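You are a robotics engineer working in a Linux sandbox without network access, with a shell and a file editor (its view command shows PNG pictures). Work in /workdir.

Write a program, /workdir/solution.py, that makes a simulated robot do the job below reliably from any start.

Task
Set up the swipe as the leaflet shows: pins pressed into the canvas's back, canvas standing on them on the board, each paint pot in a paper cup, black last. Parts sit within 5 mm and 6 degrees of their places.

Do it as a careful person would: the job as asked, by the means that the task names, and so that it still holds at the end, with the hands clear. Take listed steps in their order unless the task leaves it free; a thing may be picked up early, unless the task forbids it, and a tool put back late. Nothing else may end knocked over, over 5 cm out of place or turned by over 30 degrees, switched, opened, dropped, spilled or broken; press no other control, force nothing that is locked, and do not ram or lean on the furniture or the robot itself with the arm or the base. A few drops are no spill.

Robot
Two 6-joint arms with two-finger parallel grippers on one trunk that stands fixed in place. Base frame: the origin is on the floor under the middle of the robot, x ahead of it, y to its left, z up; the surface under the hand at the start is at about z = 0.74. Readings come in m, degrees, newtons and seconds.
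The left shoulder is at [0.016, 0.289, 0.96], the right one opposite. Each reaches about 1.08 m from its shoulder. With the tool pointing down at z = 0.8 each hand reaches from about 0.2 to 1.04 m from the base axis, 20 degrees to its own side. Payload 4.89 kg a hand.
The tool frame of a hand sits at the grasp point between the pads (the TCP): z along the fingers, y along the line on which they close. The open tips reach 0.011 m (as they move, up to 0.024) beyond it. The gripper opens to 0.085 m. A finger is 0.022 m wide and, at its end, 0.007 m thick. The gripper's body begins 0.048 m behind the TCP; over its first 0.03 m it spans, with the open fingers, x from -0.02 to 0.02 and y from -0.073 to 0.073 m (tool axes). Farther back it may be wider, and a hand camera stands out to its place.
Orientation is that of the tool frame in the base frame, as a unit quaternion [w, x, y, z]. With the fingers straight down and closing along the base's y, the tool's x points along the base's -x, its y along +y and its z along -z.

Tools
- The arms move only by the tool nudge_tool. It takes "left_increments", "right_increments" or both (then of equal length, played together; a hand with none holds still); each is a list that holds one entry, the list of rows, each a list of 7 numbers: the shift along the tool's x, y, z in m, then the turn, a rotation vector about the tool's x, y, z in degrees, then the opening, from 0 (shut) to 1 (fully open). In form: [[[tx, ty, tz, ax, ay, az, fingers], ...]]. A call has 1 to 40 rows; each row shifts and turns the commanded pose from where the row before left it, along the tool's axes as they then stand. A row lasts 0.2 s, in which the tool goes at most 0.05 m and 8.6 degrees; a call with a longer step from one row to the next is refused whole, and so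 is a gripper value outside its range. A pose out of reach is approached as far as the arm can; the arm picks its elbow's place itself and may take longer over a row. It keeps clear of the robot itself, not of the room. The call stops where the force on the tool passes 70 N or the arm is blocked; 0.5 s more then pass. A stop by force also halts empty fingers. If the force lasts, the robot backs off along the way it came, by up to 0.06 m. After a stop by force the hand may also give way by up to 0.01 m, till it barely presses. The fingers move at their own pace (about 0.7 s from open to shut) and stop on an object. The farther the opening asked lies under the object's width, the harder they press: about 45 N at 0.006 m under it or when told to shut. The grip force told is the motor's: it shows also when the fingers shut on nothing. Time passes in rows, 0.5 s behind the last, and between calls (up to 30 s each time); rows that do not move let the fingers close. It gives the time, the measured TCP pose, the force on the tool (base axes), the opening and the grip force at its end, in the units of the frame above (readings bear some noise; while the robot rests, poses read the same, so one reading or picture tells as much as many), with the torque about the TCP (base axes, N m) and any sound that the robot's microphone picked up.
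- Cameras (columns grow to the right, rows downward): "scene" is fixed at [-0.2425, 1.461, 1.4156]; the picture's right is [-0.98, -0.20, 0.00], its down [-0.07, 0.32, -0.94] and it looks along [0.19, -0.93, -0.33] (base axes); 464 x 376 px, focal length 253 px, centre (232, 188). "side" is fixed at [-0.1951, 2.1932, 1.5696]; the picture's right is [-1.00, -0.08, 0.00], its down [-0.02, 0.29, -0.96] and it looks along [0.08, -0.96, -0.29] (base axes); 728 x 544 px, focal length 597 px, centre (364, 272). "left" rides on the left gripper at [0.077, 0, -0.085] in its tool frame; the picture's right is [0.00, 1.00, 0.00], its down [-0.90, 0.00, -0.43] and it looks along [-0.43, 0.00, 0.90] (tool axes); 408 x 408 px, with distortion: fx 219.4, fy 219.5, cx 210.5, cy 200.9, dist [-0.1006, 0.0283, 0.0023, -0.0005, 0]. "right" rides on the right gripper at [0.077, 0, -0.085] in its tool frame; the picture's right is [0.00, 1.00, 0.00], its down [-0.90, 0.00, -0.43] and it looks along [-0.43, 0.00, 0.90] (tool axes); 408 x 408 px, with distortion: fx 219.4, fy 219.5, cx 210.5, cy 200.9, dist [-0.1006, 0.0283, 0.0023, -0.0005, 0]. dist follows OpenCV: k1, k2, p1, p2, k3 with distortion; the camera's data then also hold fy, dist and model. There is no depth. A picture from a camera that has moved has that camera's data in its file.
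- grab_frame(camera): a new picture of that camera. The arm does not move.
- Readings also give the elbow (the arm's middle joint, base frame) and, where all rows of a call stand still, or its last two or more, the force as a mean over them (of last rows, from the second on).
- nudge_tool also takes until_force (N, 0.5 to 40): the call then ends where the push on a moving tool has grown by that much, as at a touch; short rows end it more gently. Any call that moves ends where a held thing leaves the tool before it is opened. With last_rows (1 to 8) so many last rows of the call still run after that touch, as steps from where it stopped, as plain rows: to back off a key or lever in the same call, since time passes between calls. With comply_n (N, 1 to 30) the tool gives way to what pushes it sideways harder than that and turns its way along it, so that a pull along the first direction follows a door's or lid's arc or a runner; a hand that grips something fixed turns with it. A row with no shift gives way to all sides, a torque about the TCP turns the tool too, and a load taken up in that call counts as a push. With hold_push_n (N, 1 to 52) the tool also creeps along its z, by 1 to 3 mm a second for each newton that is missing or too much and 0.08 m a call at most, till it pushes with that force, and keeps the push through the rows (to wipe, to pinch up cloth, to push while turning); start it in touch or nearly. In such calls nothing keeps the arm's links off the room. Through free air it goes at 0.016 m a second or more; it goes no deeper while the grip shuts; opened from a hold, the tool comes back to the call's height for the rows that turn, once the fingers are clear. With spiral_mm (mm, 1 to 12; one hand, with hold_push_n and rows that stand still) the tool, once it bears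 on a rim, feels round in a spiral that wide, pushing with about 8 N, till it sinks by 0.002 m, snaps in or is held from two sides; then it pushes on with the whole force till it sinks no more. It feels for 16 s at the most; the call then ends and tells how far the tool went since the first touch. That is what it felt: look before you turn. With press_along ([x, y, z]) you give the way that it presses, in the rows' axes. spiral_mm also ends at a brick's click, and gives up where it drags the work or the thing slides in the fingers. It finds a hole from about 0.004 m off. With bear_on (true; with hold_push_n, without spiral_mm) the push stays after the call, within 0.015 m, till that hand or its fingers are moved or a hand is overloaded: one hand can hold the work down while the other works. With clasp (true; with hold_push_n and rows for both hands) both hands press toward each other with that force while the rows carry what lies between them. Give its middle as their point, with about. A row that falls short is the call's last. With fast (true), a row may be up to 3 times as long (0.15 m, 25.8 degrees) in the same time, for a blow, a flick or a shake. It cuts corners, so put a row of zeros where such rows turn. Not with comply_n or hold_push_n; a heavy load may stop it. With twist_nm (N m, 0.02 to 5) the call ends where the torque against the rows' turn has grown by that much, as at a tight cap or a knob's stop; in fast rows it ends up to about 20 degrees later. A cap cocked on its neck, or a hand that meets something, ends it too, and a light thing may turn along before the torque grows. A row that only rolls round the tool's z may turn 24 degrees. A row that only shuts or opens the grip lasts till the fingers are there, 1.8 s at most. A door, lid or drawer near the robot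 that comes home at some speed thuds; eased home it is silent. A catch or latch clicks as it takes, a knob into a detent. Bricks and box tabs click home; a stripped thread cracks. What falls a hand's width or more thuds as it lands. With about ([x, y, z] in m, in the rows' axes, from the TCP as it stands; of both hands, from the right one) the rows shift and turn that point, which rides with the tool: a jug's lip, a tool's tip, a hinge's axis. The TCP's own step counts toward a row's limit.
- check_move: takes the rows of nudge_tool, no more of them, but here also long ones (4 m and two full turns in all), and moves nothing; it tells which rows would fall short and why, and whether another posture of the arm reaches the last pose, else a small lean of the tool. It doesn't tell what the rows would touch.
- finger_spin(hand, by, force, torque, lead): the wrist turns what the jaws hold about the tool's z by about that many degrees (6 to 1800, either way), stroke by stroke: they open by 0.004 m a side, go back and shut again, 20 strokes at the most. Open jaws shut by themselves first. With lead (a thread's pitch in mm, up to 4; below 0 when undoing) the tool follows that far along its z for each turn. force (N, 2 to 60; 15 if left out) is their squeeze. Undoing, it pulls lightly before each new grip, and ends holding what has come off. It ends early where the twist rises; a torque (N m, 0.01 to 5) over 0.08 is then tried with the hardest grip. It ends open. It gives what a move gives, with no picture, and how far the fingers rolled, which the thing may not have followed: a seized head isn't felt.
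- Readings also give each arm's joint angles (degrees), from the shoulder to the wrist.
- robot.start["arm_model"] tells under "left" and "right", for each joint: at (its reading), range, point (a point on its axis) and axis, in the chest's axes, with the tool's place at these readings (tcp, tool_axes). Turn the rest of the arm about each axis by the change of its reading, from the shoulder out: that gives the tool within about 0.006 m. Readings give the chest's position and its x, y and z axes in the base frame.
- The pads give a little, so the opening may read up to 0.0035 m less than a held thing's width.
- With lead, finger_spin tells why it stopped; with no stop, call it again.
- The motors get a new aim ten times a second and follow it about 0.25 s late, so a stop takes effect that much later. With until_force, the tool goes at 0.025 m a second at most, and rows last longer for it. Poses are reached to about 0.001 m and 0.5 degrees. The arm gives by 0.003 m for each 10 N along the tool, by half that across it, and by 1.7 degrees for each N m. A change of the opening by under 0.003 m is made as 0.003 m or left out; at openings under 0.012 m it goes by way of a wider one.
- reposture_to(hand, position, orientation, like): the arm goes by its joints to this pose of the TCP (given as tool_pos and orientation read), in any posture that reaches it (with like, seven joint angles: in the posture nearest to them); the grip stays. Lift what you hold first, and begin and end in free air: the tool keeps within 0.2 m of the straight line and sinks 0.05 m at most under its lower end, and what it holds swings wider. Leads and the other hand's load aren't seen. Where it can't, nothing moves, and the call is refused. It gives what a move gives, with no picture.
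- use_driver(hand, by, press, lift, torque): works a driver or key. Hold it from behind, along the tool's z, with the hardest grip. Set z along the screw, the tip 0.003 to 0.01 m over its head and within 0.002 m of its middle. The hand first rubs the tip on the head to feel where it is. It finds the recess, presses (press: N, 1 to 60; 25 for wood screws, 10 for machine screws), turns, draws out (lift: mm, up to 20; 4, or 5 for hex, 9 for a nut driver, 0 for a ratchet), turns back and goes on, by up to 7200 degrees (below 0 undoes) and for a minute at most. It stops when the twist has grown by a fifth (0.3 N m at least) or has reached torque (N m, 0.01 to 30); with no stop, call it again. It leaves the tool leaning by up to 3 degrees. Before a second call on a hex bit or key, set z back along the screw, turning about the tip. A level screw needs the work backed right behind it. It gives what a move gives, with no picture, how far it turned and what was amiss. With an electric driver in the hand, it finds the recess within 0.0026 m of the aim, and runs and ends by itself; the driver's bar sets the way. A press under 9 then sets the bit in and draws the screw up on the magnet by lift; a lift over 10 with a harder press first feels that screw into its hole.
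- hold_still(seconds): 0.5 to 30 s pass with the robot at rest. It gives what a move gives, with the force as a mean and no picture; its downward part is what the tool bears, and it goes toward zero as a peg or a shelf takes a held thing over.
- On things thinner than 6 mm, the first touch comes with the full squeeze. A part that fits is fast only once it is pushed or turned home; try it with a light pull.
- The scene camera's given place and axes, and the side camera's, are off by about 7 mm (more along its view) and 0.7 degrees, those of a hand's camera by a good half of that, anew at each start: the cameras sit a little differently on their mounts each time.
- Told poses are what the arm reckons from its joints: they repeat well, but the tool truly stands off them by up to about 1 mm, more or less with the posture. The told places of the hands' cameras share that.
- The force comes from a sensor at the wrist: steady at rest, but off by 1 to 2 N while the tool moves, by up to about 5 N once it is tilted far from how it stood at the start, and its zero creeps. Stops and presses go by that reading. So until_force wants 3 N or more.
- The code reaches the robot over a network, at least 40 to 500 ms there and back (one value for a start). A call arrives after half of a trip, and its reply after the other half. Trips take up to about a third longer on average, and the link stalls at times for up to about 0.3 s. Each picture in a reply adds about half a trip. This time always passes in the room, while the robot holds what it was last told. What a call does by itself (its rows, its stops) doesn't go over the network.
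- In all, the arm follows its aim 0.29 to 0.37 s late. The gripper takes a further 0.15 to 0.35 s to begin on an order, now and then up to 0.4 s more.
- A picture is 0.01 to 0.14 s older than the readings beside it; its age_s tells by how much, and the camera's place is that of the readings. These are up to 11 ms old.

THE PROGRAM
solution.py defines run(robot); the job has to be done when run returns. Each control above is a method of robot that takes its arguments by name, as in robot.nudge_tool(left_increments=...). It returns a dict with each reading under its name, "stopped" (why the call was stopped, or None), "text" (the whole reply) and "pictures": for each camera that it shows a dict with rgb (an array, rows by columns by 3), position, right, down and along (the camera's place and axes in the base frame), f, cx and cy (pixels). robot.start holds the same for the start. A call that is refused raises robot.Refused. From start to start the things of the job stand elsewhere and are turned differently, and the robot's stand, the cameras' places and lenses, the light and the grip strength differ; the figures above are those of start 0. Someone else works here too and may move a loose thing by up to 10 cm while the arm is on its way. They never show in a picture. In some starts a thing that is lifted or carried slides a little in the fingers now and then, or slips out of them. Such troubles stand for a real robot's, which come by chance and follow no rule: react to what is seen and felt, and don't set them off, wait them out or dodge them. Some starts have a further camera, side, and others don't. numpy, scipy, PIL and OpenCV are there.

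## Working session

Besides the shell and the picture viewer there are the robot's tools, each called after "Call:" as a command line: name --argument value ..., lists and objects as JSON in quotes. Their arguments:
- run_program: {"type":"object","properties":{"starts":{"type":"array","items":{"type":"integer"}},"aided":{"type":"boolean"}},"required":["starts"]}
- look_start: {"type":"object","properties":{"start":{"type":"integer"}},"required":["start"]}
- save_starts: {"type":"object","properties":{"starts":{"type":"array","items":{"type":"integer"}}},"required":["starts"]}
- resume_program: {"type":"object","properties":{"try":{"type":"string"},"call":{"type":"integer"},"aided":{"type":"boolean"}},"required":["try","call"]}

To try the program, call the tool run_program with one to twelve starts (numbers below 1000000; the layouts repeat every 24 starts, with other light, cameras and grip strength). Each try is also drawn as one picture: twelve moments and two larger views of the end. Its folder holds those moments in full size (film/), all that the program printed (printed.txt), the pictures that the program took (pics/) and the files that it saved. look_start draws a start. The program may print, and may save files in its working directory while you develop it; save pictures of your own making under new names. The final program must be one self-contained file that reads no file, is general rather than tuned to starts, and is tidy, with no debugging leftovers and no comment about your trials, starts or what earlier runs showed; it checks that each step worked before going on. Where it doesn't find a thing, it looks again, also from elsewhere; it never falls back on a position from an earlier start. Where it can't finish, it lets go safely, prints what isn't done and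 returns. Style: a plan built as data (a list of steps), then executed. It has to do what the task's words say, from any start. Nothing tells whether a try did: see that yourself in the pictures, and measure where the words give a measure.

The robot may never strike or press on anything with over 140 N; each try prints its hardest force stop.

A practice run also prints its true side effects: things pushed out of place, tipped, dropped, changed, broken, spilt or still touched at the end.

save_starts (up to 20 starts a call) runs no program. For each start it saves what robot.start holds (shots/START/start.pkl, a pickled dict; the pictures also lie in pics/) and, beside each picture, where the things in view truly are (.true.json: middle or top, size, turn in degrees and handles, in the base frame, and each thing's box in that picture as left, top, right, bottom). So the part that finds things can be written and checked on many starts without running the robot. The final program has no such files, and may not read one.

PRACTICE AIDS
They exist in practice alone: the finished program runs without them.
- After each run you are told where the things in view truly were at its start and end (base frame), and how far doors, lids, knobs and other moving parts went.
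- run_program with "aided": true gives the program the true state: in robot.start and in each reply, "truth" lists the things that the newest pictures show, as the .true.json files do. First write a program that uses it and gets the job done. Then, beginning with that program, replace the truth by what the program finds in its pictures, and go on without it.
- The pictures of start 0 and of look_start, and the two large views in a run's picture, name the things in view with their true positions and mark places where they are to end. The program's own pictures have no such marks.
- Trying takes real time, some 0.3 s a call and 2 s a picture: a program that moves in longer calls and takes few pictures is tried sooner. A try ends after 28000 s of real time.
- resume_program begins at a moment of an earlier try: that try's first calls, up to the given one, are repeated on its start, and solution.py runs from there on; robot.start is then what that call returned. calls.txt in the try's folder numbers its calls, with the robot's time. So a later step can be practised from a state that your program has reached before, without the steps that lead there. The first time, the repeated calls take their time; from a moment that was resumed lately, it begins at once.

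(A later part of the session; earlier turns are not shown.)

View /workdir/pics/a.png

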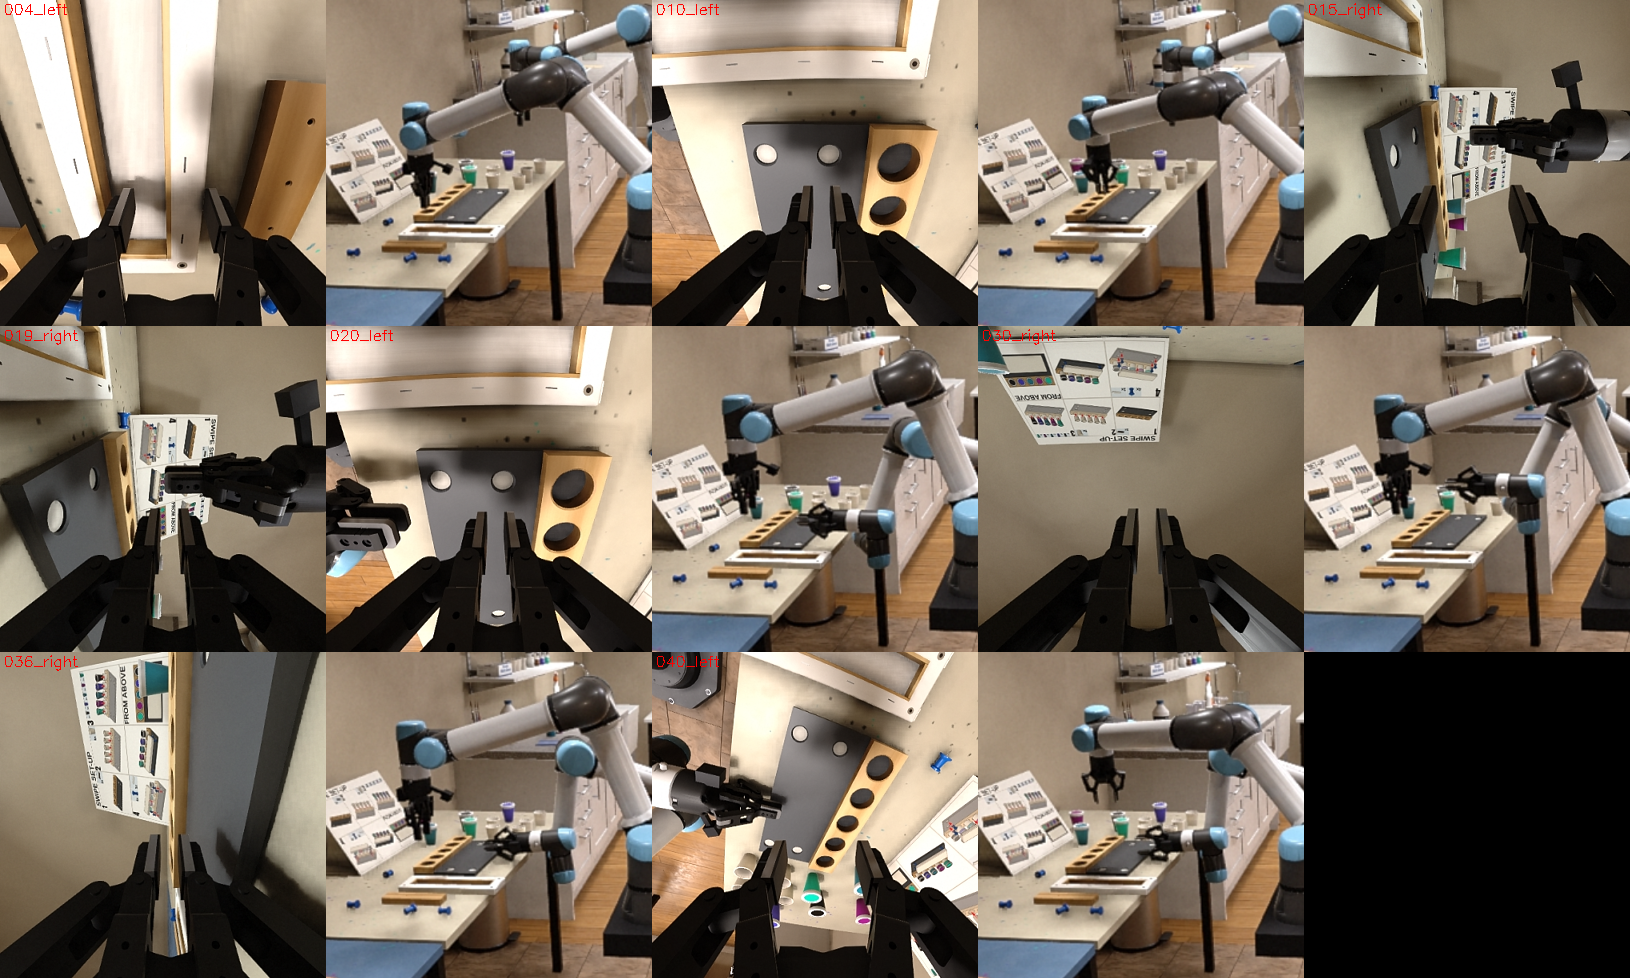

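```bash
cd /workdir; ls; ls runs src; cat lib.py; cat src/a_geometry.py
```

```text
all.txt
dev.py
lib.py
main.py
pics
runs
shots
solution.py
src
start0
t1.py
t2.py
tools.py
runs:
003_start0
004_start0
005_start0
006_start0
007_start0
008_start0
009_start0
010_start0
011_start0

src:
a_geometry.py
c_vision.py
import numpy as np, cv2
from scipy.spatial.transform import Rotation as Rot

def unit(v):
    v=np.asarray(v,float); return v/np.linalg.norm(v)
def quat_mat(q): return Rot.from_quat([q[1],q[2],q[3],q[0]]).as_matrix()
def mat_quat(R):
    q=Rot.from_matrix(R).as_quat(); return [float(q[3]),float(q[0]),float(q[1]),float(q[2])]
def rot(axis,deg): return Rot.from_rotvec(unit(axis)*np.radians(deg)).as_matrix()
DOWN=np.diag([-1.,1,-1])
def down(yaw=0,tilt=0): return rot([0,0,1],yaw)@rot([0,1,0],-tilt)@DOWN
def rays(p,uv):
    uv=np.asarray(uv,float).reshape(-1,1,2)
    K=np.array([[p['f'],0,p['cx']],[0,p.get('fy',p['f']),p['cy']],[0,0,1]])
    n=cv2.undistortPointsIter(uv,K,np.asarray(p.get('dist',np.zeros(5)),float),None,None,(3,30,1e-6)).reshape(-1,2)
    return n[:,:1]*np.asarray(p['right'])+n[:,1:]*np.asarray(p['down'])+np.asarray(p['along'])
def onplane(p,uv,z):
    d=rays(p,uv); o=np.asarray(p['position'])
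    return o+d*((z-o[2])/d[:,2:])
def project(p,X):
    X=np.asarray(X,float)-np.asarray(p['position'])
    z=X@np.asarray(p['along']);x=X@np.asarray(p['right'])/z;y=X@np.asarray(p['down'])/z
    k1,k2,p1,p2,k3=p.get('dist',np.zeros(5));r2=x*x+y*y;g=1+r2*(k1+r2*(k2+r2*k3))
    return np.stack([p['cx']+p['f']*(x*g+2*p1*x*y+p2*(r2+2*x*x)),p['cy']+p.get('fy',p['f'])*(y*g+p1*(r2+2*y*y)+2*p2*x*y)],-1)
class Bot:
    def __init__(s,robot):
        s.r=robot; s.last=robot.start; s.grip={h:min(1,robot.start[h+'_finger_gap']/0.085) for h in('left','right')}; s.pics=[]
    def pose(s,h): return np.array(s.last[h+'_tool_pos']),quat_mat(s.last[h+'_orientation'])
    def rows(s,h,way,step=0.045,turn=8):
        p,R=s.pose(h); out=[]
        for q,Q in way:
            q=np.asarray(q,float); Q=R if Q is None else Q
            rv=Rot.from_matrix(R.T@Q).as_rotvec()
            n=int(max(1,np.ceil(np.linalg.norm(q-p)/step),np.ceil(np.degrees(np.linalg.norm(rv))/turn)))
            d=(q-p)/n; dR=Rot.from_rotvec(rv/n).as_matrix()
            for i in range(n):
                out.append([*map(float,R.T@d),*map(float,np.degrees(rv/n)),s.grip[h]]); R=R@dR
            p=q
        return out
    def go(s,h,*way,grip=None,step=0.045,turn=8,**kw):
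        if grip is not None: s.grip[h]=grip
        rows=s.rows(h,way,step,turn)
        for i in range(0,len(rows),40):
            s.last=s.r.nudge_tool(**{h+'_increments':[rows[i:i+40]]},**kw)
            if s.last['stopped']: break
        print('go',h,np.round(way[-1][0],4),'->',s.last[h+'_tool_pos'],s.last['stopped'],s.last[h+'_contact_force'],s.last[h+'_joint angles'],list(s.last.get('pictures',{})))
        return s.last
    def fingers(s,h,g):
        s.grip[h]=g
        s.last=s.r.nudge_tool(**{h+'_increments':[[[0,0,0,0,0,0,g]]]})
        print('fingers',h,g,s.last[h+'_finger_gap'],s.last[h+'_gripper_force'],s.last[h+'_contact_force'])
    def look(s,h):
        r=s.r.grab_frame(camera=h); p=r['pictures'][h]; s.pics.append(p); return p

BASE=np.array([0.06,0.42,0.96]); MIR=np.diag([1.,-1,1])
L2,L3,D4,D5,D6=0.425,0.392,0.134,0.1,0.242
def fk(h,q):
    q1,q2,_,q3,q4,q5,q6=q
    A=rot([0,0,1],-q1); B=rot([0,1,0],q2+q3-q4); C=rot([1,0,0],q5-90)
    s=np.sin(np.radians([q2,q2+q3]));c=np.cos(np.radians([q2,q2+q3]))
    p=BASE+A@(np.array([L2*s[0]+L3*s[1],-D4,L2*c[0]+L3*c[1]])+B@(np.array([D5,0,0])+C@[0,0,-D6]))
    R=A@B@C@rot([0,0,1],q6)@DOWN
    return (p,R) if h=='left' else (MIR@p,MIR@R@MIR)
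def ik(h,p,R):
    p=np.asarray(p,float)
    if h=='right': p,R=MIR@p,MIR@R@MIR
    w=p-D6*R[:,2]-BASE; r=np.hypot(w[0],w[1])
    if r<0.2: return None
    az=np.arctan2(w[1],w[0])+np.arcsin(D4/r)
    M=rot([0,0,1],-np.degrees(az))@R@DOWN
    al=np.arcsin(np.clip(-M[1,2],-1,1)); ph=np.arctan2(M[0,2],M[2,2]); q6=np.arctan2(M[1,0],M[1,1])
    u=np.sqrt(r*r-D4*D4)-D5*np.cos(ph); z=w[2]+D5*np.sin(ph)
    c=(u*u+z*z-L2*L2-L3*L3)/(2*L2*L3)
    if abs(c)>1: return None
    q3=np.arccos(c); q2=np.arctan2(u,z)-np.arctan2(L3*np.sin(q3),L2+L3*c)
    return np.degrees([-az,q2,0,q3,q2+q3-ph,al+np.pi/2,q6])
def aim(target,dist,yaw,tilt):
    "tool pose whose camera has target on a ray parallel to tool z"
    R=down(yaw,tilt); return np.asarray(target)-R[:,2]*dist-R@[0.077,0,-0.085],R

class Bot2:
    def __init__(s,robot):
        s.r=robot; s.last=robot.start; s.grip={h:min(1,robot.start[h+'_finger_gap']/0.085) for h in('left','right')}
        s.cmd={h:s.pose(h) for h in s.grip}
    def pose(s,h): return np.array(s.last[h+'_tool_pos']),quat_mat(s.last[h+'_orientation'])
    def say(s,h,tag):
        p,R=s.pose(h);c,C=s.cmd[h];L=s.last
        print(f"{L['time_s']:.1f} {tag} {h} {L[h+'_tool_pos']} err {np.round((p-c)*1000,1)} {np.round(np.degrees(Rot.from_matrix(R@C.T).as_rotvec()),1)} F {L[h+'_contact_force']} T {L[h+'_wrist_torque']} gap {L[h+'_finger_gap']} {L[h+'_gripper_force']} {(L['stopped'] or '')[:60]}",
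          [l for l in L['text'].split('\n') if not l.startswith(('left','right','chest','time_s','truth','stopped'))] or '')
    def play(s,h,poses,step=0.045,turn=8,still=0,tag='go',**kw):
        p,R=s.cmd[h]; rows=[]
        for q,Q in poses:
            q=np.asarray(q,float); Q=R if Q is None else Q
            rv=Rot.from_matrix(R.T@Q).as_rotvec()
            n=int(max(1,np.ceil(np.linalg.norm(q-p)/step),np.ceil(np.degrees(np.linalg.norm(rv))/turn)))
            d=(q-p)/n; dR=Rot.from_rotvec(rv/n).as_matrix()
            for i in range(n):
                rows.append([*map(float,R.T@d),*map(float,np.degrees(rv/n)),s.grip[h]]); R=R@dR
            p=q
        rows+=[[0,0,0,0,0,0,s.grip[h]]]*still
        s.cmd[h]=(p,R)
        for i in range(0,len(rows),40):
            s.last=s.r.nudge_tool(**{h+'_increments':[rows[i:i+40]]},**kw)
            if s.last['stopped']: break
        s.say(h,tag)
        if s.last['stopped'] or np.linalg.norm(s.pose(h)[0]-p)>0.004: s.cmd[h]=s.pose(h)
        return s.last
    def go(s,h,p,R=None,**kw): return s.play(h,[(p,R)],**kw)
    def by(s,h,d,**kw): return s.play(h,[(s.cmd[h][0]+d,None)],**kw)
    def swing(s,h,p,R,**kw):
        a=ik(h,*s.cmd[h]); b=ik(h,p,R); print('swing',np.round(b))
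        n=int(np.abs(a-b).max()/6)+1
        p0=s.cmd[h][0]; return s.play(h,[(p0+(p-p0)*t,fk(h,a+(b-a)*t)[1]) for t in np.linspace(0,1,n+1)[1:]],**kw)
    def fingers(s,h,gap):
        s.grip[h]=float(np.clip(gap/0.085,0,1)); s.play(h,[],still=1,tag='fingers')
    def look(s,h):
        r=s.r.grab_frame(camera=h); s.seen=r; return r['pictures'][h]
    def truth(s,name,cam='side'):
        r=s.r.grab_frame(camera=cam)
        for t in r.get('truth',[]):
            if name in t['name']: print('   ',t['name'],t['centre'],t['yaw'],t['tilt'])
UP=np.array([0,0,1.])
def heading(deg): return np.array([np.cos(np.radians(deg)),np.sin(np.radians(deg)),0])
"""Sets up a paint swipe: pins into the canvas, canvas onto the board, cups into the rack, pots into the cups."""
import itertools

import cv2
import numpy as np
from scipy.ndimage import gaussian_filter1d, map_coordinates
from scipy.optimize import least_squares
from scipy.spatial.transform import Rotation

# ---------------------------------------------------------------- the kit (metres; heights above the table)

TABLE = 0.74
CANVAS_HALF = np.array([0.1525, 0.051])
CANVAS_HIGH = 0.022
CANVAS_BAR = 0.024
CORNERS = np.array([[-1, -1], [-1, 1], [1, -1], [1, 1]])
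HOLES = CORNERS * [0.139, 0.0375]

# The board's frame lies amid its four spots; x runs along it and y points to the rack.
BOARD_HIGH, SPOT_HIGH, RACK_HIGH = 0.008, 0.005, 0.034
WELLS = np.array([[0.069 * k, 0.1] for k in range(-2, 3)])
LEAFLET_ORDER = ("green", "magenta", "teal", "violet", "black")

CUP_HIGH, CUP_RADIUS = 0.055, 0.027
POT_HIGH, POT_RADIUS = 0.076, 0.029

UP = np.array([0.0, 0.0, 1.0])


# ---------------------------------------------------------------- geometry

def unit(v):
    v = np.asarray(v, float)
    return v / np.linalg.norm(v, axis=-1, keepdims=True)


def rot_x(deg):
    c, s = np.cos(np.radians(deg)), np.sin(np.radians(deg))
    return np.array([[1, 0, 0], [0, c, -s], [0, s, c]])


def rot_y(deg):
    c, s = np.cos(np.radians(deg)), np.sin(np.radians(deg))
    return np.array([[c, 0, s], [0, 1, 0], [-s, 0, c]])


def rot_z(deg):
    c, s = np.cos(np.radians(deg)), np.sin(np.radians(deg))
    return np.array([[c, -s, 0], [s, c, 0], [0, 0, 1]])


def turn_of(matrix):
    """Rotation vector of a matrix, in degrees."""
    return np.degrees(Rotation.from_matrix(matrix).as_rotvec())


def turn_by(vector):
    return Rotation.from_rotvec(np.radians(vector)).as_matrix()


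def heading(deg):
    return rot_z(deg)[:, 0]


def bearing(v):
    return float(np.degrees(np.arctan2(v[1], v[0])))


def wrap(deg, period=360):
    return (deg + period / 2) % period - period / 2


def at_height(xy, z):
    xy = np.asarray(xy, float)[..., :2]
    return np.concatenate([xy, np.full(xy.shape[:-1] + (1,), z)], -1)


def apart(a, b):
    """Distance in the table's plane."""
    return np.linalg.norm(np.asarray(a)[..., :2] - np.asarray(b)[..., :2], axis=-1)


def placed(frame, local):
    """Points of a flat frame (x, y, yaw) in the base frame."""
    return np.asarray(local, float) @ rot_z(frame[2])[:2, :2].T + frame[:2]


def fit_frame(local, seen):
    """The flat frame that takes the local points nearest to the seen ones."""
    local, seen = np.asarray(local, float), np.asarray(seen, float)[:, :2]
    a, b = local - local.mean(0), seen - seen.mean(0)
    yaw = bearing([np.sum(a * b), np.sum(a[:, 0] * b[:, 1] - a[:, 1] * b[:, 0])])
    return np.array([*(seen.mean(0) - rot_z(yaw)[:2, :2] @ local.mean(0)), yaw])


def facing(yaw, lean=0.0):
    """Tool pointing down, leaned toward the bearing yaw; the camera rides on the side away from that bearing."""
    return rot_z(yaw) @ rot_y(-lean) @ FINGERS_DOWN


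FINGERS_DOWN = np.diag([-1.0, 1.0, -1.0])
```

```bash
cd /workdir; cat src/c_vision.py; cat tools.py; cat dev.py; cat main.py
```

```text
# ---------------------------------------------------------------- pictures

CAMERA_AT = np.array([0.0768, 0.0, -0.085])


class View:
    """A hand camera's picture, placed by the told pose and the present estimate of the mount's error."""

    def __init__(self, picture, mount, gap):
        self.picture, self.mount, self.gap = picture, mount, gap
        self.rgb = np.asarray(picture["rgb"], np.float32)
        self.told_at = np.asarray(picture["position"], float)
        self.told_axes = Rotation.from_matrix(np.array([picture[k] for k in ("right", "down", "along")]).T).as_matrix()
        self.focal = np.array([picture["f"], picture.get("fy", picture["f"])], float)
        self.centre = np.array([picture["cx"], picture["cy"]], float) - 0.5
        self.lens = np.asarray(picture.get("dist", np.zeros(5)), float)
        self.light = np.log(self.rgb.mean(2) + 8)
        self.pale = np.log(self.rgb.min(2) + 8)

    def pose(self, mount=None):
        mount = self.mount if mount is None else mount
        return self.told_at + self.told_axes @ mount[:3], self.told_axes @ turn_by(mount[3:])

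    def pixels(self, points, mount=None):
        origin, axes = self.pose(mount)
        local = (np.asarray(points, float) - origin) @ axes
        depth = np.maximum(local[..., 2], 1e-4)
        x, y = np.clip(local[..., 0] / depth, -3, 3), np.clip(local[..., 1] / depth, -3, 3)
        k1, k2, p1, p2, k3 = self.lens
        r2 = x * x + y * y
        gain = 1 + r2 * (k1 + r2 * (k2 + r2 * k3))
        bent = np.stack([x * gain + 2 * p1 * x * y + p2 * (r2 + 2 * x * x),
                         y * gain + 2 * p2 * x * y + p1 * (r2 + 2 * y * y)], -1)
        return bent * self.focal + self.centre

    def rays(self, pixels):
        bent = (np.asarray(pixels, float).reshape(-1, 1, 2) - self.centre) / self.focal
        flat = cv2.undistortPointsIter(bent, np.eye(3), self.lens, None, None, (3, 30, 1e-8)).reshape(-1, 2)
        return unit(at_height(flat, 1.0) @ self.pose()[1].T)

    def on_plane(self, pixels, z):
        origin, rays = self.pose()[0], self.rays(pixels)
        return origin + rays * ((z - origin[2]) / np.minimum(rays[:, 2:], -1e-3))

    def shows(self, points):
        """Whether points lie in the picture and clear of the hand's own fingers."""
        pixels = self.pixels(points)
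        u, v = pixels[..., 0], pixels[..., 1]
        rows, columns = self.light.shape
        x, y = (u - self.centre[0]) / self.focal[0], (v - self.centre[1]) / self.focal[1]
        between = (np.abs(x) < 7.5 * self.gap / 2 - 0.06) & (y < 0.62)
        return (u > 1) & (u < columns - 2) & (v > 1) & (v < rows - 2) & ((y < 0.07 + 1.1 * self.gap) | between)

    def sample(self, image, points):
        pixels = self.pixels(points).astype(np.float32)
        grid = pixels.reshape(-1, pixels.shape[-2], 2)
        values = cv2.remap(image, grid[..., 0], grid[..., 1], cv2.INTER_LINEAR, borderMode=cv2.BORDER_REPLICATE)
        return values.reshape(pixels.shape[:-1] + image.shape[2:])

    def grain(self, point):
        """The size of a pixel at a point."""
        return float(np.linalg.norm(point - self.pose()[0]) / self.focal[0])


def spokes(count):
    angles = np.arange(count) * 2 * np.pi / count
    return np.stack([np.cos(angles), np.sin(angles), np.zeros(count)], -1)


# Round features: the image they show in, a radius that is light, radii that are darker, the contrast that counts fully.
MARKS = {
    "hole": ("light", 0.009, (0.0,), 0.3),
    "spot": ("light", 0.009, (0.018,), 0.4),
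    "well": ("light", 0.029, (0.019,), 0.3),
    "rim": ("light", 0.0262, (0.0215, 0.031), 0.08),
    "lid": ("pale", 0.026, (0.017,), 0.4),
}


def find_marks(view, kind, z, around, reach, least):
    """Round features of a kind in the plane z, as rows of x, y, z and score, the best first."""
    image, light, darker, full = MARKS[kind]
    step = 0.001 if reach < 0.12 else 0.0015
    axis = np.arange(-reach - 0.035, reach + 0.035, step)
    grid = at_height(np.stack(np.meshgrid(around[0] + axis, around[1] + axis, indexing="ij"), -1), z)
    flat = cv2.GaussianBlur(view.sample(getattr(view, image), grid), (0, 0), 0.0006 / step)
    shown = view.shows(grid).astype(np.float32)

    def shifted(layer, offset):
        shift = np.array([[1, 0, -offset[1] / step], [0, 1, -offset[0] / step]])
        return cv2.warpAffine(layer, shift, layer.shape[::-1])

    total, count = np.zeros_like(flat), np.zeros_like(flat)
    for spoke in spokes(20):
        seen = shifted(shown, spoke * max(light, *darker)) > 0.99
        contrast = shifted(flat, spoke * light) - sum(shifted(flat, spoke * r) for r in darker) / len(darker)
        total += seen * np.tanh(contrast / full)
        count += seen
    score = cv2.GaussianBlur(total / np.maximum(count, 17) * (count >= 14), (0, 0), 1.0)
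    window = np.ones((2 * int(min(light, 0.02) / step) + 1,) * 2, np.uint8)
    peaks = (score >= cv2.dilate(score, window)) & (score > least) & (apart(grid, around) < reach)
    found = np.column_stack([grid[peaks], score[peaks]])
    return found[np.argsort(-found[:, 3])]


def fit_ring(view, image, centre, radius, shape, slack=0.004):
    """Fits a level circle to an edge (shape +1: lighter outside, -1: darker outside) or a light ridge (shape 0).

    Gives its centre, its radius and the share of it that was seen, or None."""
    centre, ways = np.array(centre[:3], float), spokes(48)
    step, blur = 0.0002, max(0.0005, 0.6 * view.grain(centre))
    for span in (slack, max(0.002, 2 * blur)):
        radii = radius + np.arange(-span - 3 * blur, span + 3 * blur, step)
        points = centre + ways[:, None] * radii[:, None]
        profile = gaussian_filter1d(view.sample(getattr(view, image), points).astype(float), blur / step, axis=1, mode="nearest")
        slope = np.gradient(profile, axis=1)
        strength = shape * slope if shape else -np.gradient(slope, axis=1)
        strength[:, np.abs(radii - radius) > span] = -1
        best, top = radii[strength.argmax(1)], strength.max(1)
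        usable = view.shows(centre + ways * radius) & (top > 0.15 * np.percentile(top, 75))
        if usable.sum() < 20:
            return None
        design, found = at_height(ways, 1.0)[usable], best[usable]
        triples = np.random.default_rng(0).integers(0, len(found), (60, 3))
        guesses = np.einsum("nij,nj->ni", np.linalg.pinv(design[triples]), found[triples])
        tolerance = max(0.0005, 0.6 * blur)
        errors = np.minimum(np.abs(guesses @ design.T - found), 1.5 * tolerance)
        fit = guesses[(errors ** 2).sum(1).argmin()]
        for _ in range(3):
            good = np.abs(design @ fit - found) < 1.5 * tolerance
            if good.sum() < 16:
                return None
            fit = np.linalg.lstsq(design[good], found[good], rcond=None)[0]
        centre[:2] += fit[:2]
        radius = fit[2]
    return centre, radius, good.sum() / len(ways)


def fit_hole(view, centre):
    """The middle of one of the canvas's holes near a point, or None."""
    centre = np.array(centre[:3], float)
    axis = np.arange(-0.0105, 0.0106, 0.0003)
    offsets = at_height(np.stack(np.meshgrid(axis, axis), -1), 0.0)
    radius = np.linalg.norm(offsets, axis=-1)
    border, design = (radius > 0.0075) & (radius < 0.0105), at_height(offsets, 1.0)
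    for _ in range(5):
        patch = view.sample(view.light, centre + offsets)
        dark = design @ np.linalg.lstsq(design[border], patch[border], rcond=None)[0] - patch
        depth = dark[radius < 0.005].max()
        weight = np.maximum(dark - 0.3 * depth, 0) * (radius < 0.0065)
        if depth < 0.12:
            return None
        centre += np.tensordot(weight, offsets, 2) / weight.sum()
    return centre if view.shows(centre + 0.007 * spokes(8)).all() and dark[border].std() < 0.25 * depth else None


def fit_spot(view, centre):
    ring = fit_ring(view, "light", centre, 0.013, -1)
    return ring[0] if ring and ring[2] > 0.6 and abs(ring[1] - 0.013) < 0.002 else None


def fit_well(view, centre):
    ring = fit_ring(view, "light", centre, 0.024, 1, 0.005)
    return ring[0] if ring and ring[2] > 0.5 and abs(ring[1] - 0.024) < 0.003 else None


def match_frames(local, candidates, tolerance):
    """Frames that lay a pattern on found points (a list of them for each of its points), as (matches, frame), best first."""
    results = []
    for i, j in itertools.combinations(range(len(local)), 2):
        length = apart(local[i], local[j])
        for a, b in itertools.product(candidates[i], candidates[j]):
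            if abs(apart(a, b) - length) < tolerance + 0.02 * length:
                frame = fit_frame(local[[i, j]], [a, b])
                pairs = {}
                for k, (point, found) in enumerate(zip(placed(frame, local), candidates)):
                    if len(found) and apart(found, point).min() < 2 * tolerance:
                        pairs[k] = found[apart(found, point).argmin()]
                frame = fit_frame(local[list(pairs)], list(pairs.values())) if len(pairs) > 1 else frame
                error = sum(apart(placed(frame, local[k]), found) for k, found in pairs.items())
                results.append((len(pairs) - error / (4 * tolerance), pairs, frame))
    return [(pairs, frame) for _, pairs, frame in sorted(results, key=lambda result: -result[0])]

import cv2,numpy as np,pickle,json,glob
def up(path,out,s=3,box=None):
    im=cv2.imread(path)
    if box: im=im[box[1]:box[3],box[0]:box[2]]
    cv2.imwrite(out,cv2.resize(im,None,fx=s,fy=s,interpolation=cv2.INTER_CUBIC))
def truth(n):
    d={}
    out=[]
    for f in glob.glob(f'shots/{n}/pics/*.true.json'):
        for t in json.load(open(f))['things']:
            k=(t['name'],tuple(t['centre']))
            if k not in d: d[k]=1; out.append(t)
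    return out
def sheet(fs,out='pics/a.png',cols=3,s=1.2,box=None,flip=False):
    ims=[]
    for f in fs:
        im=cv2.imread(f) if isinstance(f,str) else f
        if box: im=im[box[1]:box[3],box[0]:box[2]]
        if flip: im=im[::-1,::-1]
        im=cv2.resize(im,None,fx=s,fy=s,interpolation=cv2.INTER_CUBIC)
        if isinstance(f,str): cv2.putText(im,f.split('/')[-1][:-4],(3,14),0,0.5,(0,0,255),1)
        ims.append(im)
    while len(ims)%cols: ims.append(ims[0]*0)
    cv2.imwrite(out,np.vstack([np.hstack(ims[i:i+cols]) for i in range(0,len(ims),cols)]))
def load(f):
    p=json.load(open(f[:-4]+'.json'))
    for k in ('position','right','down','along','dist'):
        if k in p: p[k]=np.array(p[k],float)
    p['rgb']=cv2.imread(f)[...,::-1].copy()
    return p
def pics(run,cam='*'):
    d=glob.glob(f'runs/{run:03d}_*')[0]
    return [f for f in sorted(glob.glob(f'{d}/pics/*_{cam}.png')) if '/000_' not in f]
from lib import *
def ortho(p,c,half,res,z=None,ex=(1,0,0),ey=(0,1,0),grid=0.01):
    c=np.array(c,float); n=int(half/res)
    a=np.arange(-n,n+1)*res
    X=c+a[:,None,None]*np.array(ex)+a[None,:,None]*np.array(ey)
    uv=project(p,X).astype(np.float32)
    im=cv2.remap(p['rgb'][...,::-1].copy(),uv[...,0],uv[...,1],cv2.INTER_CUBIC)
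    if grid:
        ov=im.copy()
        for k in range(-int(half/grid),int(half/grid)+1):
            i=int(round(n+k*grid/res)); col=(0,0,255) if k==0 else (0,160,0)
            cv2.line(ov,(i,0),(i,2*n),col,1);cv2.line(ov,(0,i),(2*n,i),col,1)
        im=cv2.addWeighted(im,0.6,ov,0.4,0)
    return im
import glob,json,pickle,time
src=''.join(open(f).read() for f in sorted(glob.glob('/workdir/src/*.py')))
exec(src)
from tools import sheet,load,pics,truth
np.set_printoptions(precision=4,suppress=True,linewidth=200)
def V(f,mount=None,gap=0.085): return View(load(f),np.zeros(6) if mount is None else mount,gap)
def run(robot):
    b=Bot2(robot); L,R='left','right'
    b.grip[L]=0.05/0.085
    c=np.array([0.791,0.125,0.772])+rot(UP,2)@[0,0.0385,0]
    b.swing(L,c+UP*0.06,down(2),still=2)
    b.go(L,c,until_force=6,still=2); b.look(L)
    b.fingers(L,0.012)
    b.by(L,UP*0.089,still=3); b.truth('canvas')
    b.swing(L,np.array([0.74+0.0385,0.0,0.861]),down(-90),still=2); b.look(L); b.truth('canvas')
    H=down(0,90)@rot(UP,90)
    b.grip[R]=0.05/0.085
    b.swing(R,np.array([0.62,-0.2,0.95]),H)
    b.swing(R,np.array([0.62,0,0.84]),H,still=2); b.look(R)
    b.go(R,[0.685,0,0.84],until_force=6,still=2)
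    b.fingers(R,0.012); b.look(R); b.look(L)
    b.fingers(L,0.05); b.by(L,UP*0.06); b.swing(L,np.array([0.7,0.35,1.0]),down(0)); b.truth('canvas')
    b.go(R,[0.685,0,0.96]); 
    b.swing(R,np.array([0.685,0,0.96]),down(0,90)); b.look(R)
    H=down(0,90)@rot(UP,-90)
    b.swing(R,np.array([0.685,0,0.96]),H,still=2); b.truth('canvas')
    H=down(0,84)@rot(UP,-90)
    b.swing(R,np.array([0.696,-0.14,0.83]),H,still=2)
    b.go(R,[0.696,-0.14,0.79],until_force=5,step=0.003); b.look(R); b.truth('canvas')
    b.swing(L,np.array([0.76,-0.02,1.0]),down(-70,10),still=2); b.look(L)
    b.by(R,UP*0.02); b.fingers(R,0.045)
    b.go(R,[0.696,-0.14,0.79],until_force=5,step=0.003); b.truth('canvas')
```

View /workdir/start0/pics/000_side.png

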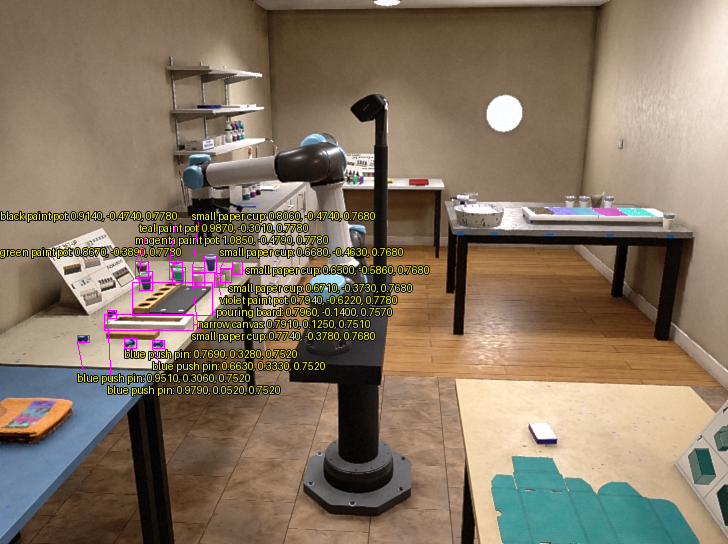

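```bash
cd /workdir; ls runs/011_start0/pics; cat runs/011_start0/printed.txt | cut -c1-220 | head -60; head -40 all.txt; cat shots/0/pics/000_left.true.json | head -c 1500
```

```text
000_left.json
000_left.png
000_right.json
000_right.png
000_scene.json
000_scene.png
000_side.json
000_side.png
004_left.json
004_left.png
007_side.json
007_side.png
010_left.json
010_left.png
011_side.json
011_side.png
015_right.json
015_right.png
019_right.json
019_right.png
020_left.json
020_left.png
026_side.json
026_side.png
030_right.json
030_right.png
032_side.json
032_side.png
036_right.json
036_right.png
037_side.json
037_side.png
040_left.json
040_left.png
045_side.json
045_side.png
swing [  9.  47.   0.  70. 117.  90.  11.]
4.0 go left [0.7896, 0.1632, 0.8321] err [-0.1 -0.3  0.1] [ 0.2  0.  -0.1] F [0.1, -0.3, -0.9] T [0.06, 0.03, 0.0] gap 0.0504 0.1  
7.2 go left [0.7896, 0.1631, 0.7808] err [-0.1 -0.4  8.8] [ 0.2  0.  -0.1] F [0.5, 0.0, 0.2] T [0.02, 0.1, 0.01] gap 0.0504 0.0 stopped in row 2 (left hand): the force on the tool changed  
9.2 fingers left [0.7903, 0.1626, 0.7859] err [ 0.7 -0.5  5.1] [ 0.  -0.1 -0. ] F [-0.4, -1.1, 7.6] T [-0.03, 0.05, -0.02] gap 0.0124 0.1  
11.0 go left [0.7894, 0.1637, 0.8708] err [-0.9  1.1 -4.1] [-0.   0.1  0. ] F [-0.2, -0.5, -1.8] T [0.09, -0.02, -0.02] gap 0.0124 0.1  
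    narrow canvas [0.727, 0.131, 0.751] 1.0 0
swing [ 21.  54.   0.  52. 106.  90. -69.]
15.4 go left [0.7783, -0.0001, 0.8606] err [-0.2 -0.1 -0.4] [-0.2 -0.   0.1] F [-0.5, 0.6, -0.9] T [-0.06, -0.04, 0.01] gap 0.0124 0.1  
    narrow canvas [0.727, 0.131, 0.751] 1.0 0
swing [ 14.  49.   0. 125. 264. 104.  90.]
22.2 go right [0.6194, -0.1998, 0.9502] err [-0.6  0.2  0.2] [ 0.  -0.   0.2] F [-1.0, 0.4, 1.6] T [0.04, 0.25, -0.07] gap 0.0504 0.0  
swing [ 38.  69.   0.  95. 253. 128.  90.]
24.6 go right [0.62, -0.0002, 0.8404] err [ 0.  -0.2  0.4] [ 0.  -0.1  0.1] F [-0.7, 0.0, 1.0] T [0.03, 0.2, 0.0] gap 0.0504 0.1  
28.8 go right [0.685, -0.0004, 0.8407] err [ 0.  -0.4  0.7] [ 0.  -0.1  0.1] F [-0.9, 0.6, 1.3] T [0.0, 0.25, -0.09] gap 0.0504 0.1  
30.4 fingers right [0.685, -0.0004, 0.8407] err [ 0.  -0.4  0.7] [ 0.  -0.1  0.1] F [-0.9, 0.4, 1.3] T [0.01, 0.25, -0.06] gap 0.0124 0.1  
32.7 fingers left [0.7782, 0.0002, 0.8604] err [-0.3  0.2 -0.6] [-0.1 -0.1  0.1] F [-0.1, -0.1, -0.8] T [0.03, -0.01, 0.01] gap 0.0504 0.1  
34.0 go left [0.7784, 0.0004, 0.9209] err [-0.1  0.4 -0.1] [-0.2 -0.   0.2] F [-0.3, -0.5, -1.1] T [0.08, -0.03, 0.0] gap 0.0504 0.0  
swing [ -6.  21.   0.  86. 107.  90.  -6.]
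39.2 go left [0.7, 0.3507, 0.9988] err [ 0.   0.7 -1.2] [-0.5  0.1 -0.1] F [0.1, -0.7, -0.7] T [0.11, 0.03, -0.01] gap 0.0504 0.0  
    narrow canvas [0.727, 0.131, 0.751] 1.0 0
41.0 go right [0.685, -0.0003, 0.9599] err [ 0.  -0.3 -0.1] [-0.1  0.1  0.1] F [-0.7, -0.2, 1.3] T [0.02, 0.27, 0.0] gap 0.0124 0.0  
swing [ 34.  56.   0.  93. 239. 124.   0.]
44.8 go right [0.6848, -0.0003, 0.9602] err [-0.2 -0.3  0.2] [-0.2  0.2  0.2] F [-1.3, 0.0, 1.5] T [0.02, 0.28, 0.0] gap 0.0124 0.1  
swing [ 34.  56.   0.  93. 239. 124. -90.]
49.6 go right [0.6847, -0.0003, 0.9603] err [-0.3 -0.3  0.3] [ 0.1 -0.2  0.2] F [-1.1, 0.1, 1.5] T [0.02, 0.26, -0.03] gap 0.0124 0.1  
    narrow canvas [0.727, 0.131, 0.751] 1.0 0
swing [ 19.  65.   0. 105. 253. 109. -88.]
52.4 go right [0.6965, -0.1404, 0.8305] err [ 0.5 -0.4  0.5] [0.1 0.  0.2] F [-0.5, 0.3, 1.9] T [0.01, 0.34, -0.06] gap 0.0124 0.1  
56.1 go right [0.6965, -0.1406, 0.7964] err [ 0.5 -0.6  6.4] [-0.   0.1  0.2] F [-0.2, 0.3, 1.6] T [0.02, 0.3, -0.04] gap 0.0124 0.1 stopped in row 14 (right hand): the force on the tool change 
    narrow canvas [0.727, 0.131, 0.751] 1.0 0
swing [ 21.  44.   0.  52. 102.  82. -49.]
61.2 go left [0.7591, -0.0187, 1.0011] err [-0.9  1.3  1.1] [-0.6  0.2 -0.2] F [-0.3, 0.0, -0.5] T [0.01, -0.02, 0.0] gap 0.0504 0.1  
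62.6 go right [0.6963, -0.1403, 0.8159] err [-0.2  0.3 -0.5] [0. 0. 0.] F [-0.3, 0.0, 0.9] T [0.03, 0.19, -0.01] gap 0.0124 0.1  
64.2 fingers right [0.6964, -0.1403, 0.8162] err [-0.1  0.3 -0.2] [ 0.1 -0.1 -0. ] F [-0.4, 0.2, 0.9] T [0.02, 0.19, -0.04] gap 0.0451 0.1  
66.6 go right [0.6964, -0.1394, 0.799] err [0.4 0.6 9. ] [0.1 0.1 0.1] F [-0.5, 0.3, 1.6] T [0.01, 0.29, -0.05] gap 0.0451 0.1 stopped in row 8 (right hand): the force on the tool changed 
    narrow canvas [0.727, 0.131, 0.751] 1.0 0
0 ['scene', 'right', 'left', 'side'] [0.5488, 0.1131, 1.0815] [0.649, -0.4148, 0.9967] [0.0, -0.0, 0.96] 219.4 (408, 408, 3)
     black paint pot [0.914, -0.474, 0.778] [0.058, 0.058, 0.076] -4.0 0
     blue push pin [0.769, 0.328, 0.752] [0.026, 0.026, 0.044] 136.0 95
     blue push pin [0.663, 0.333, 0.752] [0.026, 0.026, 0.044] 69.0 95
     blue push pin [0.951, 0.306, 0.752] [0.026, 0.026, 0.044] 69.0 95
     blue push pin [0.979, 0.052, 0.752] [0.026, 0.026, 0.044] -167.0 95
     green paint pot [0.867, -0.389, 0.778] [0.058, 0.058, 0.076] 8.0 0
     magenta paint pot [1.085, -0.479, 0.778] [0.058, 0.058, 0.076] 164.0 0
     narrow canvas [0.791, 0.125, 0.751] [0.305, 0.102, 0.022] 2.0 0
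     pouring board [0.796, -0.14, 0.757] [0.35, 0.207, 0.034] -90.0 0
     small paper cup [0.671, -0.373, 0.768] [0.054, 0.054, 0.055] 30.0 0
     small paper cup [0.668, -0.463, 0.768] [0.054, 0.054, 0.055] -8.0 0
     small paper cup [0.65, -0.586, 0.768] [0.054, 0.054, 0.055] -18.0 0
     small paper cup [0.774, -0.378, 0.768] [0.054, 0.054, 0.055] 24.0 0
     small paper cup [0.806, -0.474, 0.768] [0.054, 0.054, 0.055] -16.0 0
     teal paint pot [0.987, -0.301, 0.778] [0.058, 0.058, 0.076] 106.0 0
     violet paint pot [0.794, -0.622, 0.778] [0.058, 0.058, 0.076] -32.0 0
1 ['scene', 'right', 'left', 'side'] [0.5822, 0.1586, 1.0033] [0.6131, -0.2217, 1.086] [0.0002, 0.0, 0.9601] 219.4 (408, 408, 3)
     black paint pot [0.943, -0.315, 0.778] [0.058, 0.058, 0.076] 5.0 0
     blue push pin [0.695, 0.217, 0.752] [0.026, 0.026, 0.044] -163.0 95
     blue push pin [0.688, 0.384, 0.752] [0.026, 0.026, 0.044] -139.0 95
     blue push pin [0.895, 0.472, 0.752] [0.026, 0.026, 0.044] -107.0 95
     blue push pin [1.062, 0.419, 0.752] [0.026, 0.026, 0.044] 52.0 95
     green paint pot [1.036, -0.112, 0.778] [0.058, 0.058, 0.076] 39.0 0
     magenta paint pot [1.031, -0.314, 0.778] [0.058, 0.058, 0.076] -4.0 0
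     narrow canvas [0.912, 0.281, 0.751] [0.305, 0.102, 0.022] 1.0 0
     pouring board [0.846, 0.01, 0.757] [0.35, 0.207, 0.034] -90.0 0
     small paper cup [0.714, -0.229, 0.768] [0.054, 0.054, 0.055] 6.0 0
     small paper cup [0.726, -0.312, 0.768] [0.054, 0.054, 0.055] 7.0 0
     small paper cup [0.798, -0.425, 0.768] [0.054, 0.054, 0.055] 97.0 0
     small paper cup [0.799, -0.224, 0.768] [0.054, 0.054, 0.055] -1.0 0
     small paper cup [0.862, -0.314, 0.768] [0.054, 0.054, 0.055] 15.0 0
     teal paint pot [0.901, -0.229, 0.778] [0.058, 0.058, 0.076] 2.0 0
     violet paint pot [0.917, -0.432, 0.778] [0.058, 0.058, 0.076] 38.0 0
2 ['scene', 'right', 'left', 'side'] [0.6467, 0.2429, 1.0678] [0.5846, -0.275, 1.0858] [0.0001, -0.0, 0.9599] 219.4 (408, 408, 3)
     black paint pot [0.86, -0.425, 0.778] [0.058, 0.058, 0.076] -19.0 0
     blue push pin [0.739, 0.43, 0.752] [0.026, 0.026, 0.044] -113.0 95
     blue push pin [0.627, 0.335, 0.752] [0.026, 0.026, 0.044] 118.0 95
     blue push pin [0.989, 0.435, 0.752] [0.026, 0.026, 0.044] 69.0 95
     blue push pin [1.071, 0.353, 0.752] [0.026, 0.026, 0.044] 24.0 95
{"time_s": 0.0, "things": [{"name": "narrow canvas", "centre": [0.791, 0.125, 0.751], "size": [0.305, 0.102, 0.022], "yaw": 2.0, "tilt": 0, "foot_top_z": [0.74, 0.762], "box": [188, 186, 239, 298]}, {"name": "small paper cup", "centre": [0.671, -0.373, 0.768], "size": [0.054, 0.054, 0.055], "yaw": 30.0, "tilt": 0, "foot_top_z": [0.74, 0.795], "box": [-4, 193, 7, 214]}, {"name": "green paint pot", "centre": [0.867, -0.389, 0.778], "size": [0.058, 0.058, 0.076], "yaw": 8.0, "tilt": 0, "foot_top_z": [0.74, 0.816], "box": [-4, 262, 30, 298]}, {"name": "small paper cup", "centre": [0.668, -0.463, 0.768], "size": [0.054, 0.054, 0.055], "yaw": -8.0, "tilt": 0, "foot_top_z":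 [0.74, 0.795]}, {"name": "magenta paint pot", "centre": [1.085, -0.479, 0.778], "size": [0.058, 0.058, 0.076], "yaw": 164.0, "tilt": 0, "foot_top_z": [0.74, 0.816]}, {"name": "small paper cup", "centre": [0.65, -0.586, 0.768], "size": [0.054, 0.054, 0.055], "yaw": -18.0, "tilt": 0, "foot_top_z": [0.74, 0.795]}, {"name": "teal paint pot", "centre": [0.987, -0.301, 0.778], "size": [0.058, 0.058, 0.076], "yaw": 106.0, "tilt": 0, "foot_top_z": [0.74, 0.816], "box": [40, 295, 73, 320]}, {"name": "small paper cup", "centre": [0.774, -0.378, 0.768], "size": [0.054, 0.054, 0.055], "yaw": 24.0, "tilt": 0, "foot_top_z": [0.74, 0.795], "box": [-4, 232, 22, 262]}, {"name": "violet paint pot", "centre": [0.794, -0.622, 0.778], "size": [0.058, 0.058, 0.076], "yaw": -32.0, "tilt": 0, "foot_top_z": [0.74, 0.816]}, {"name": "smal
```

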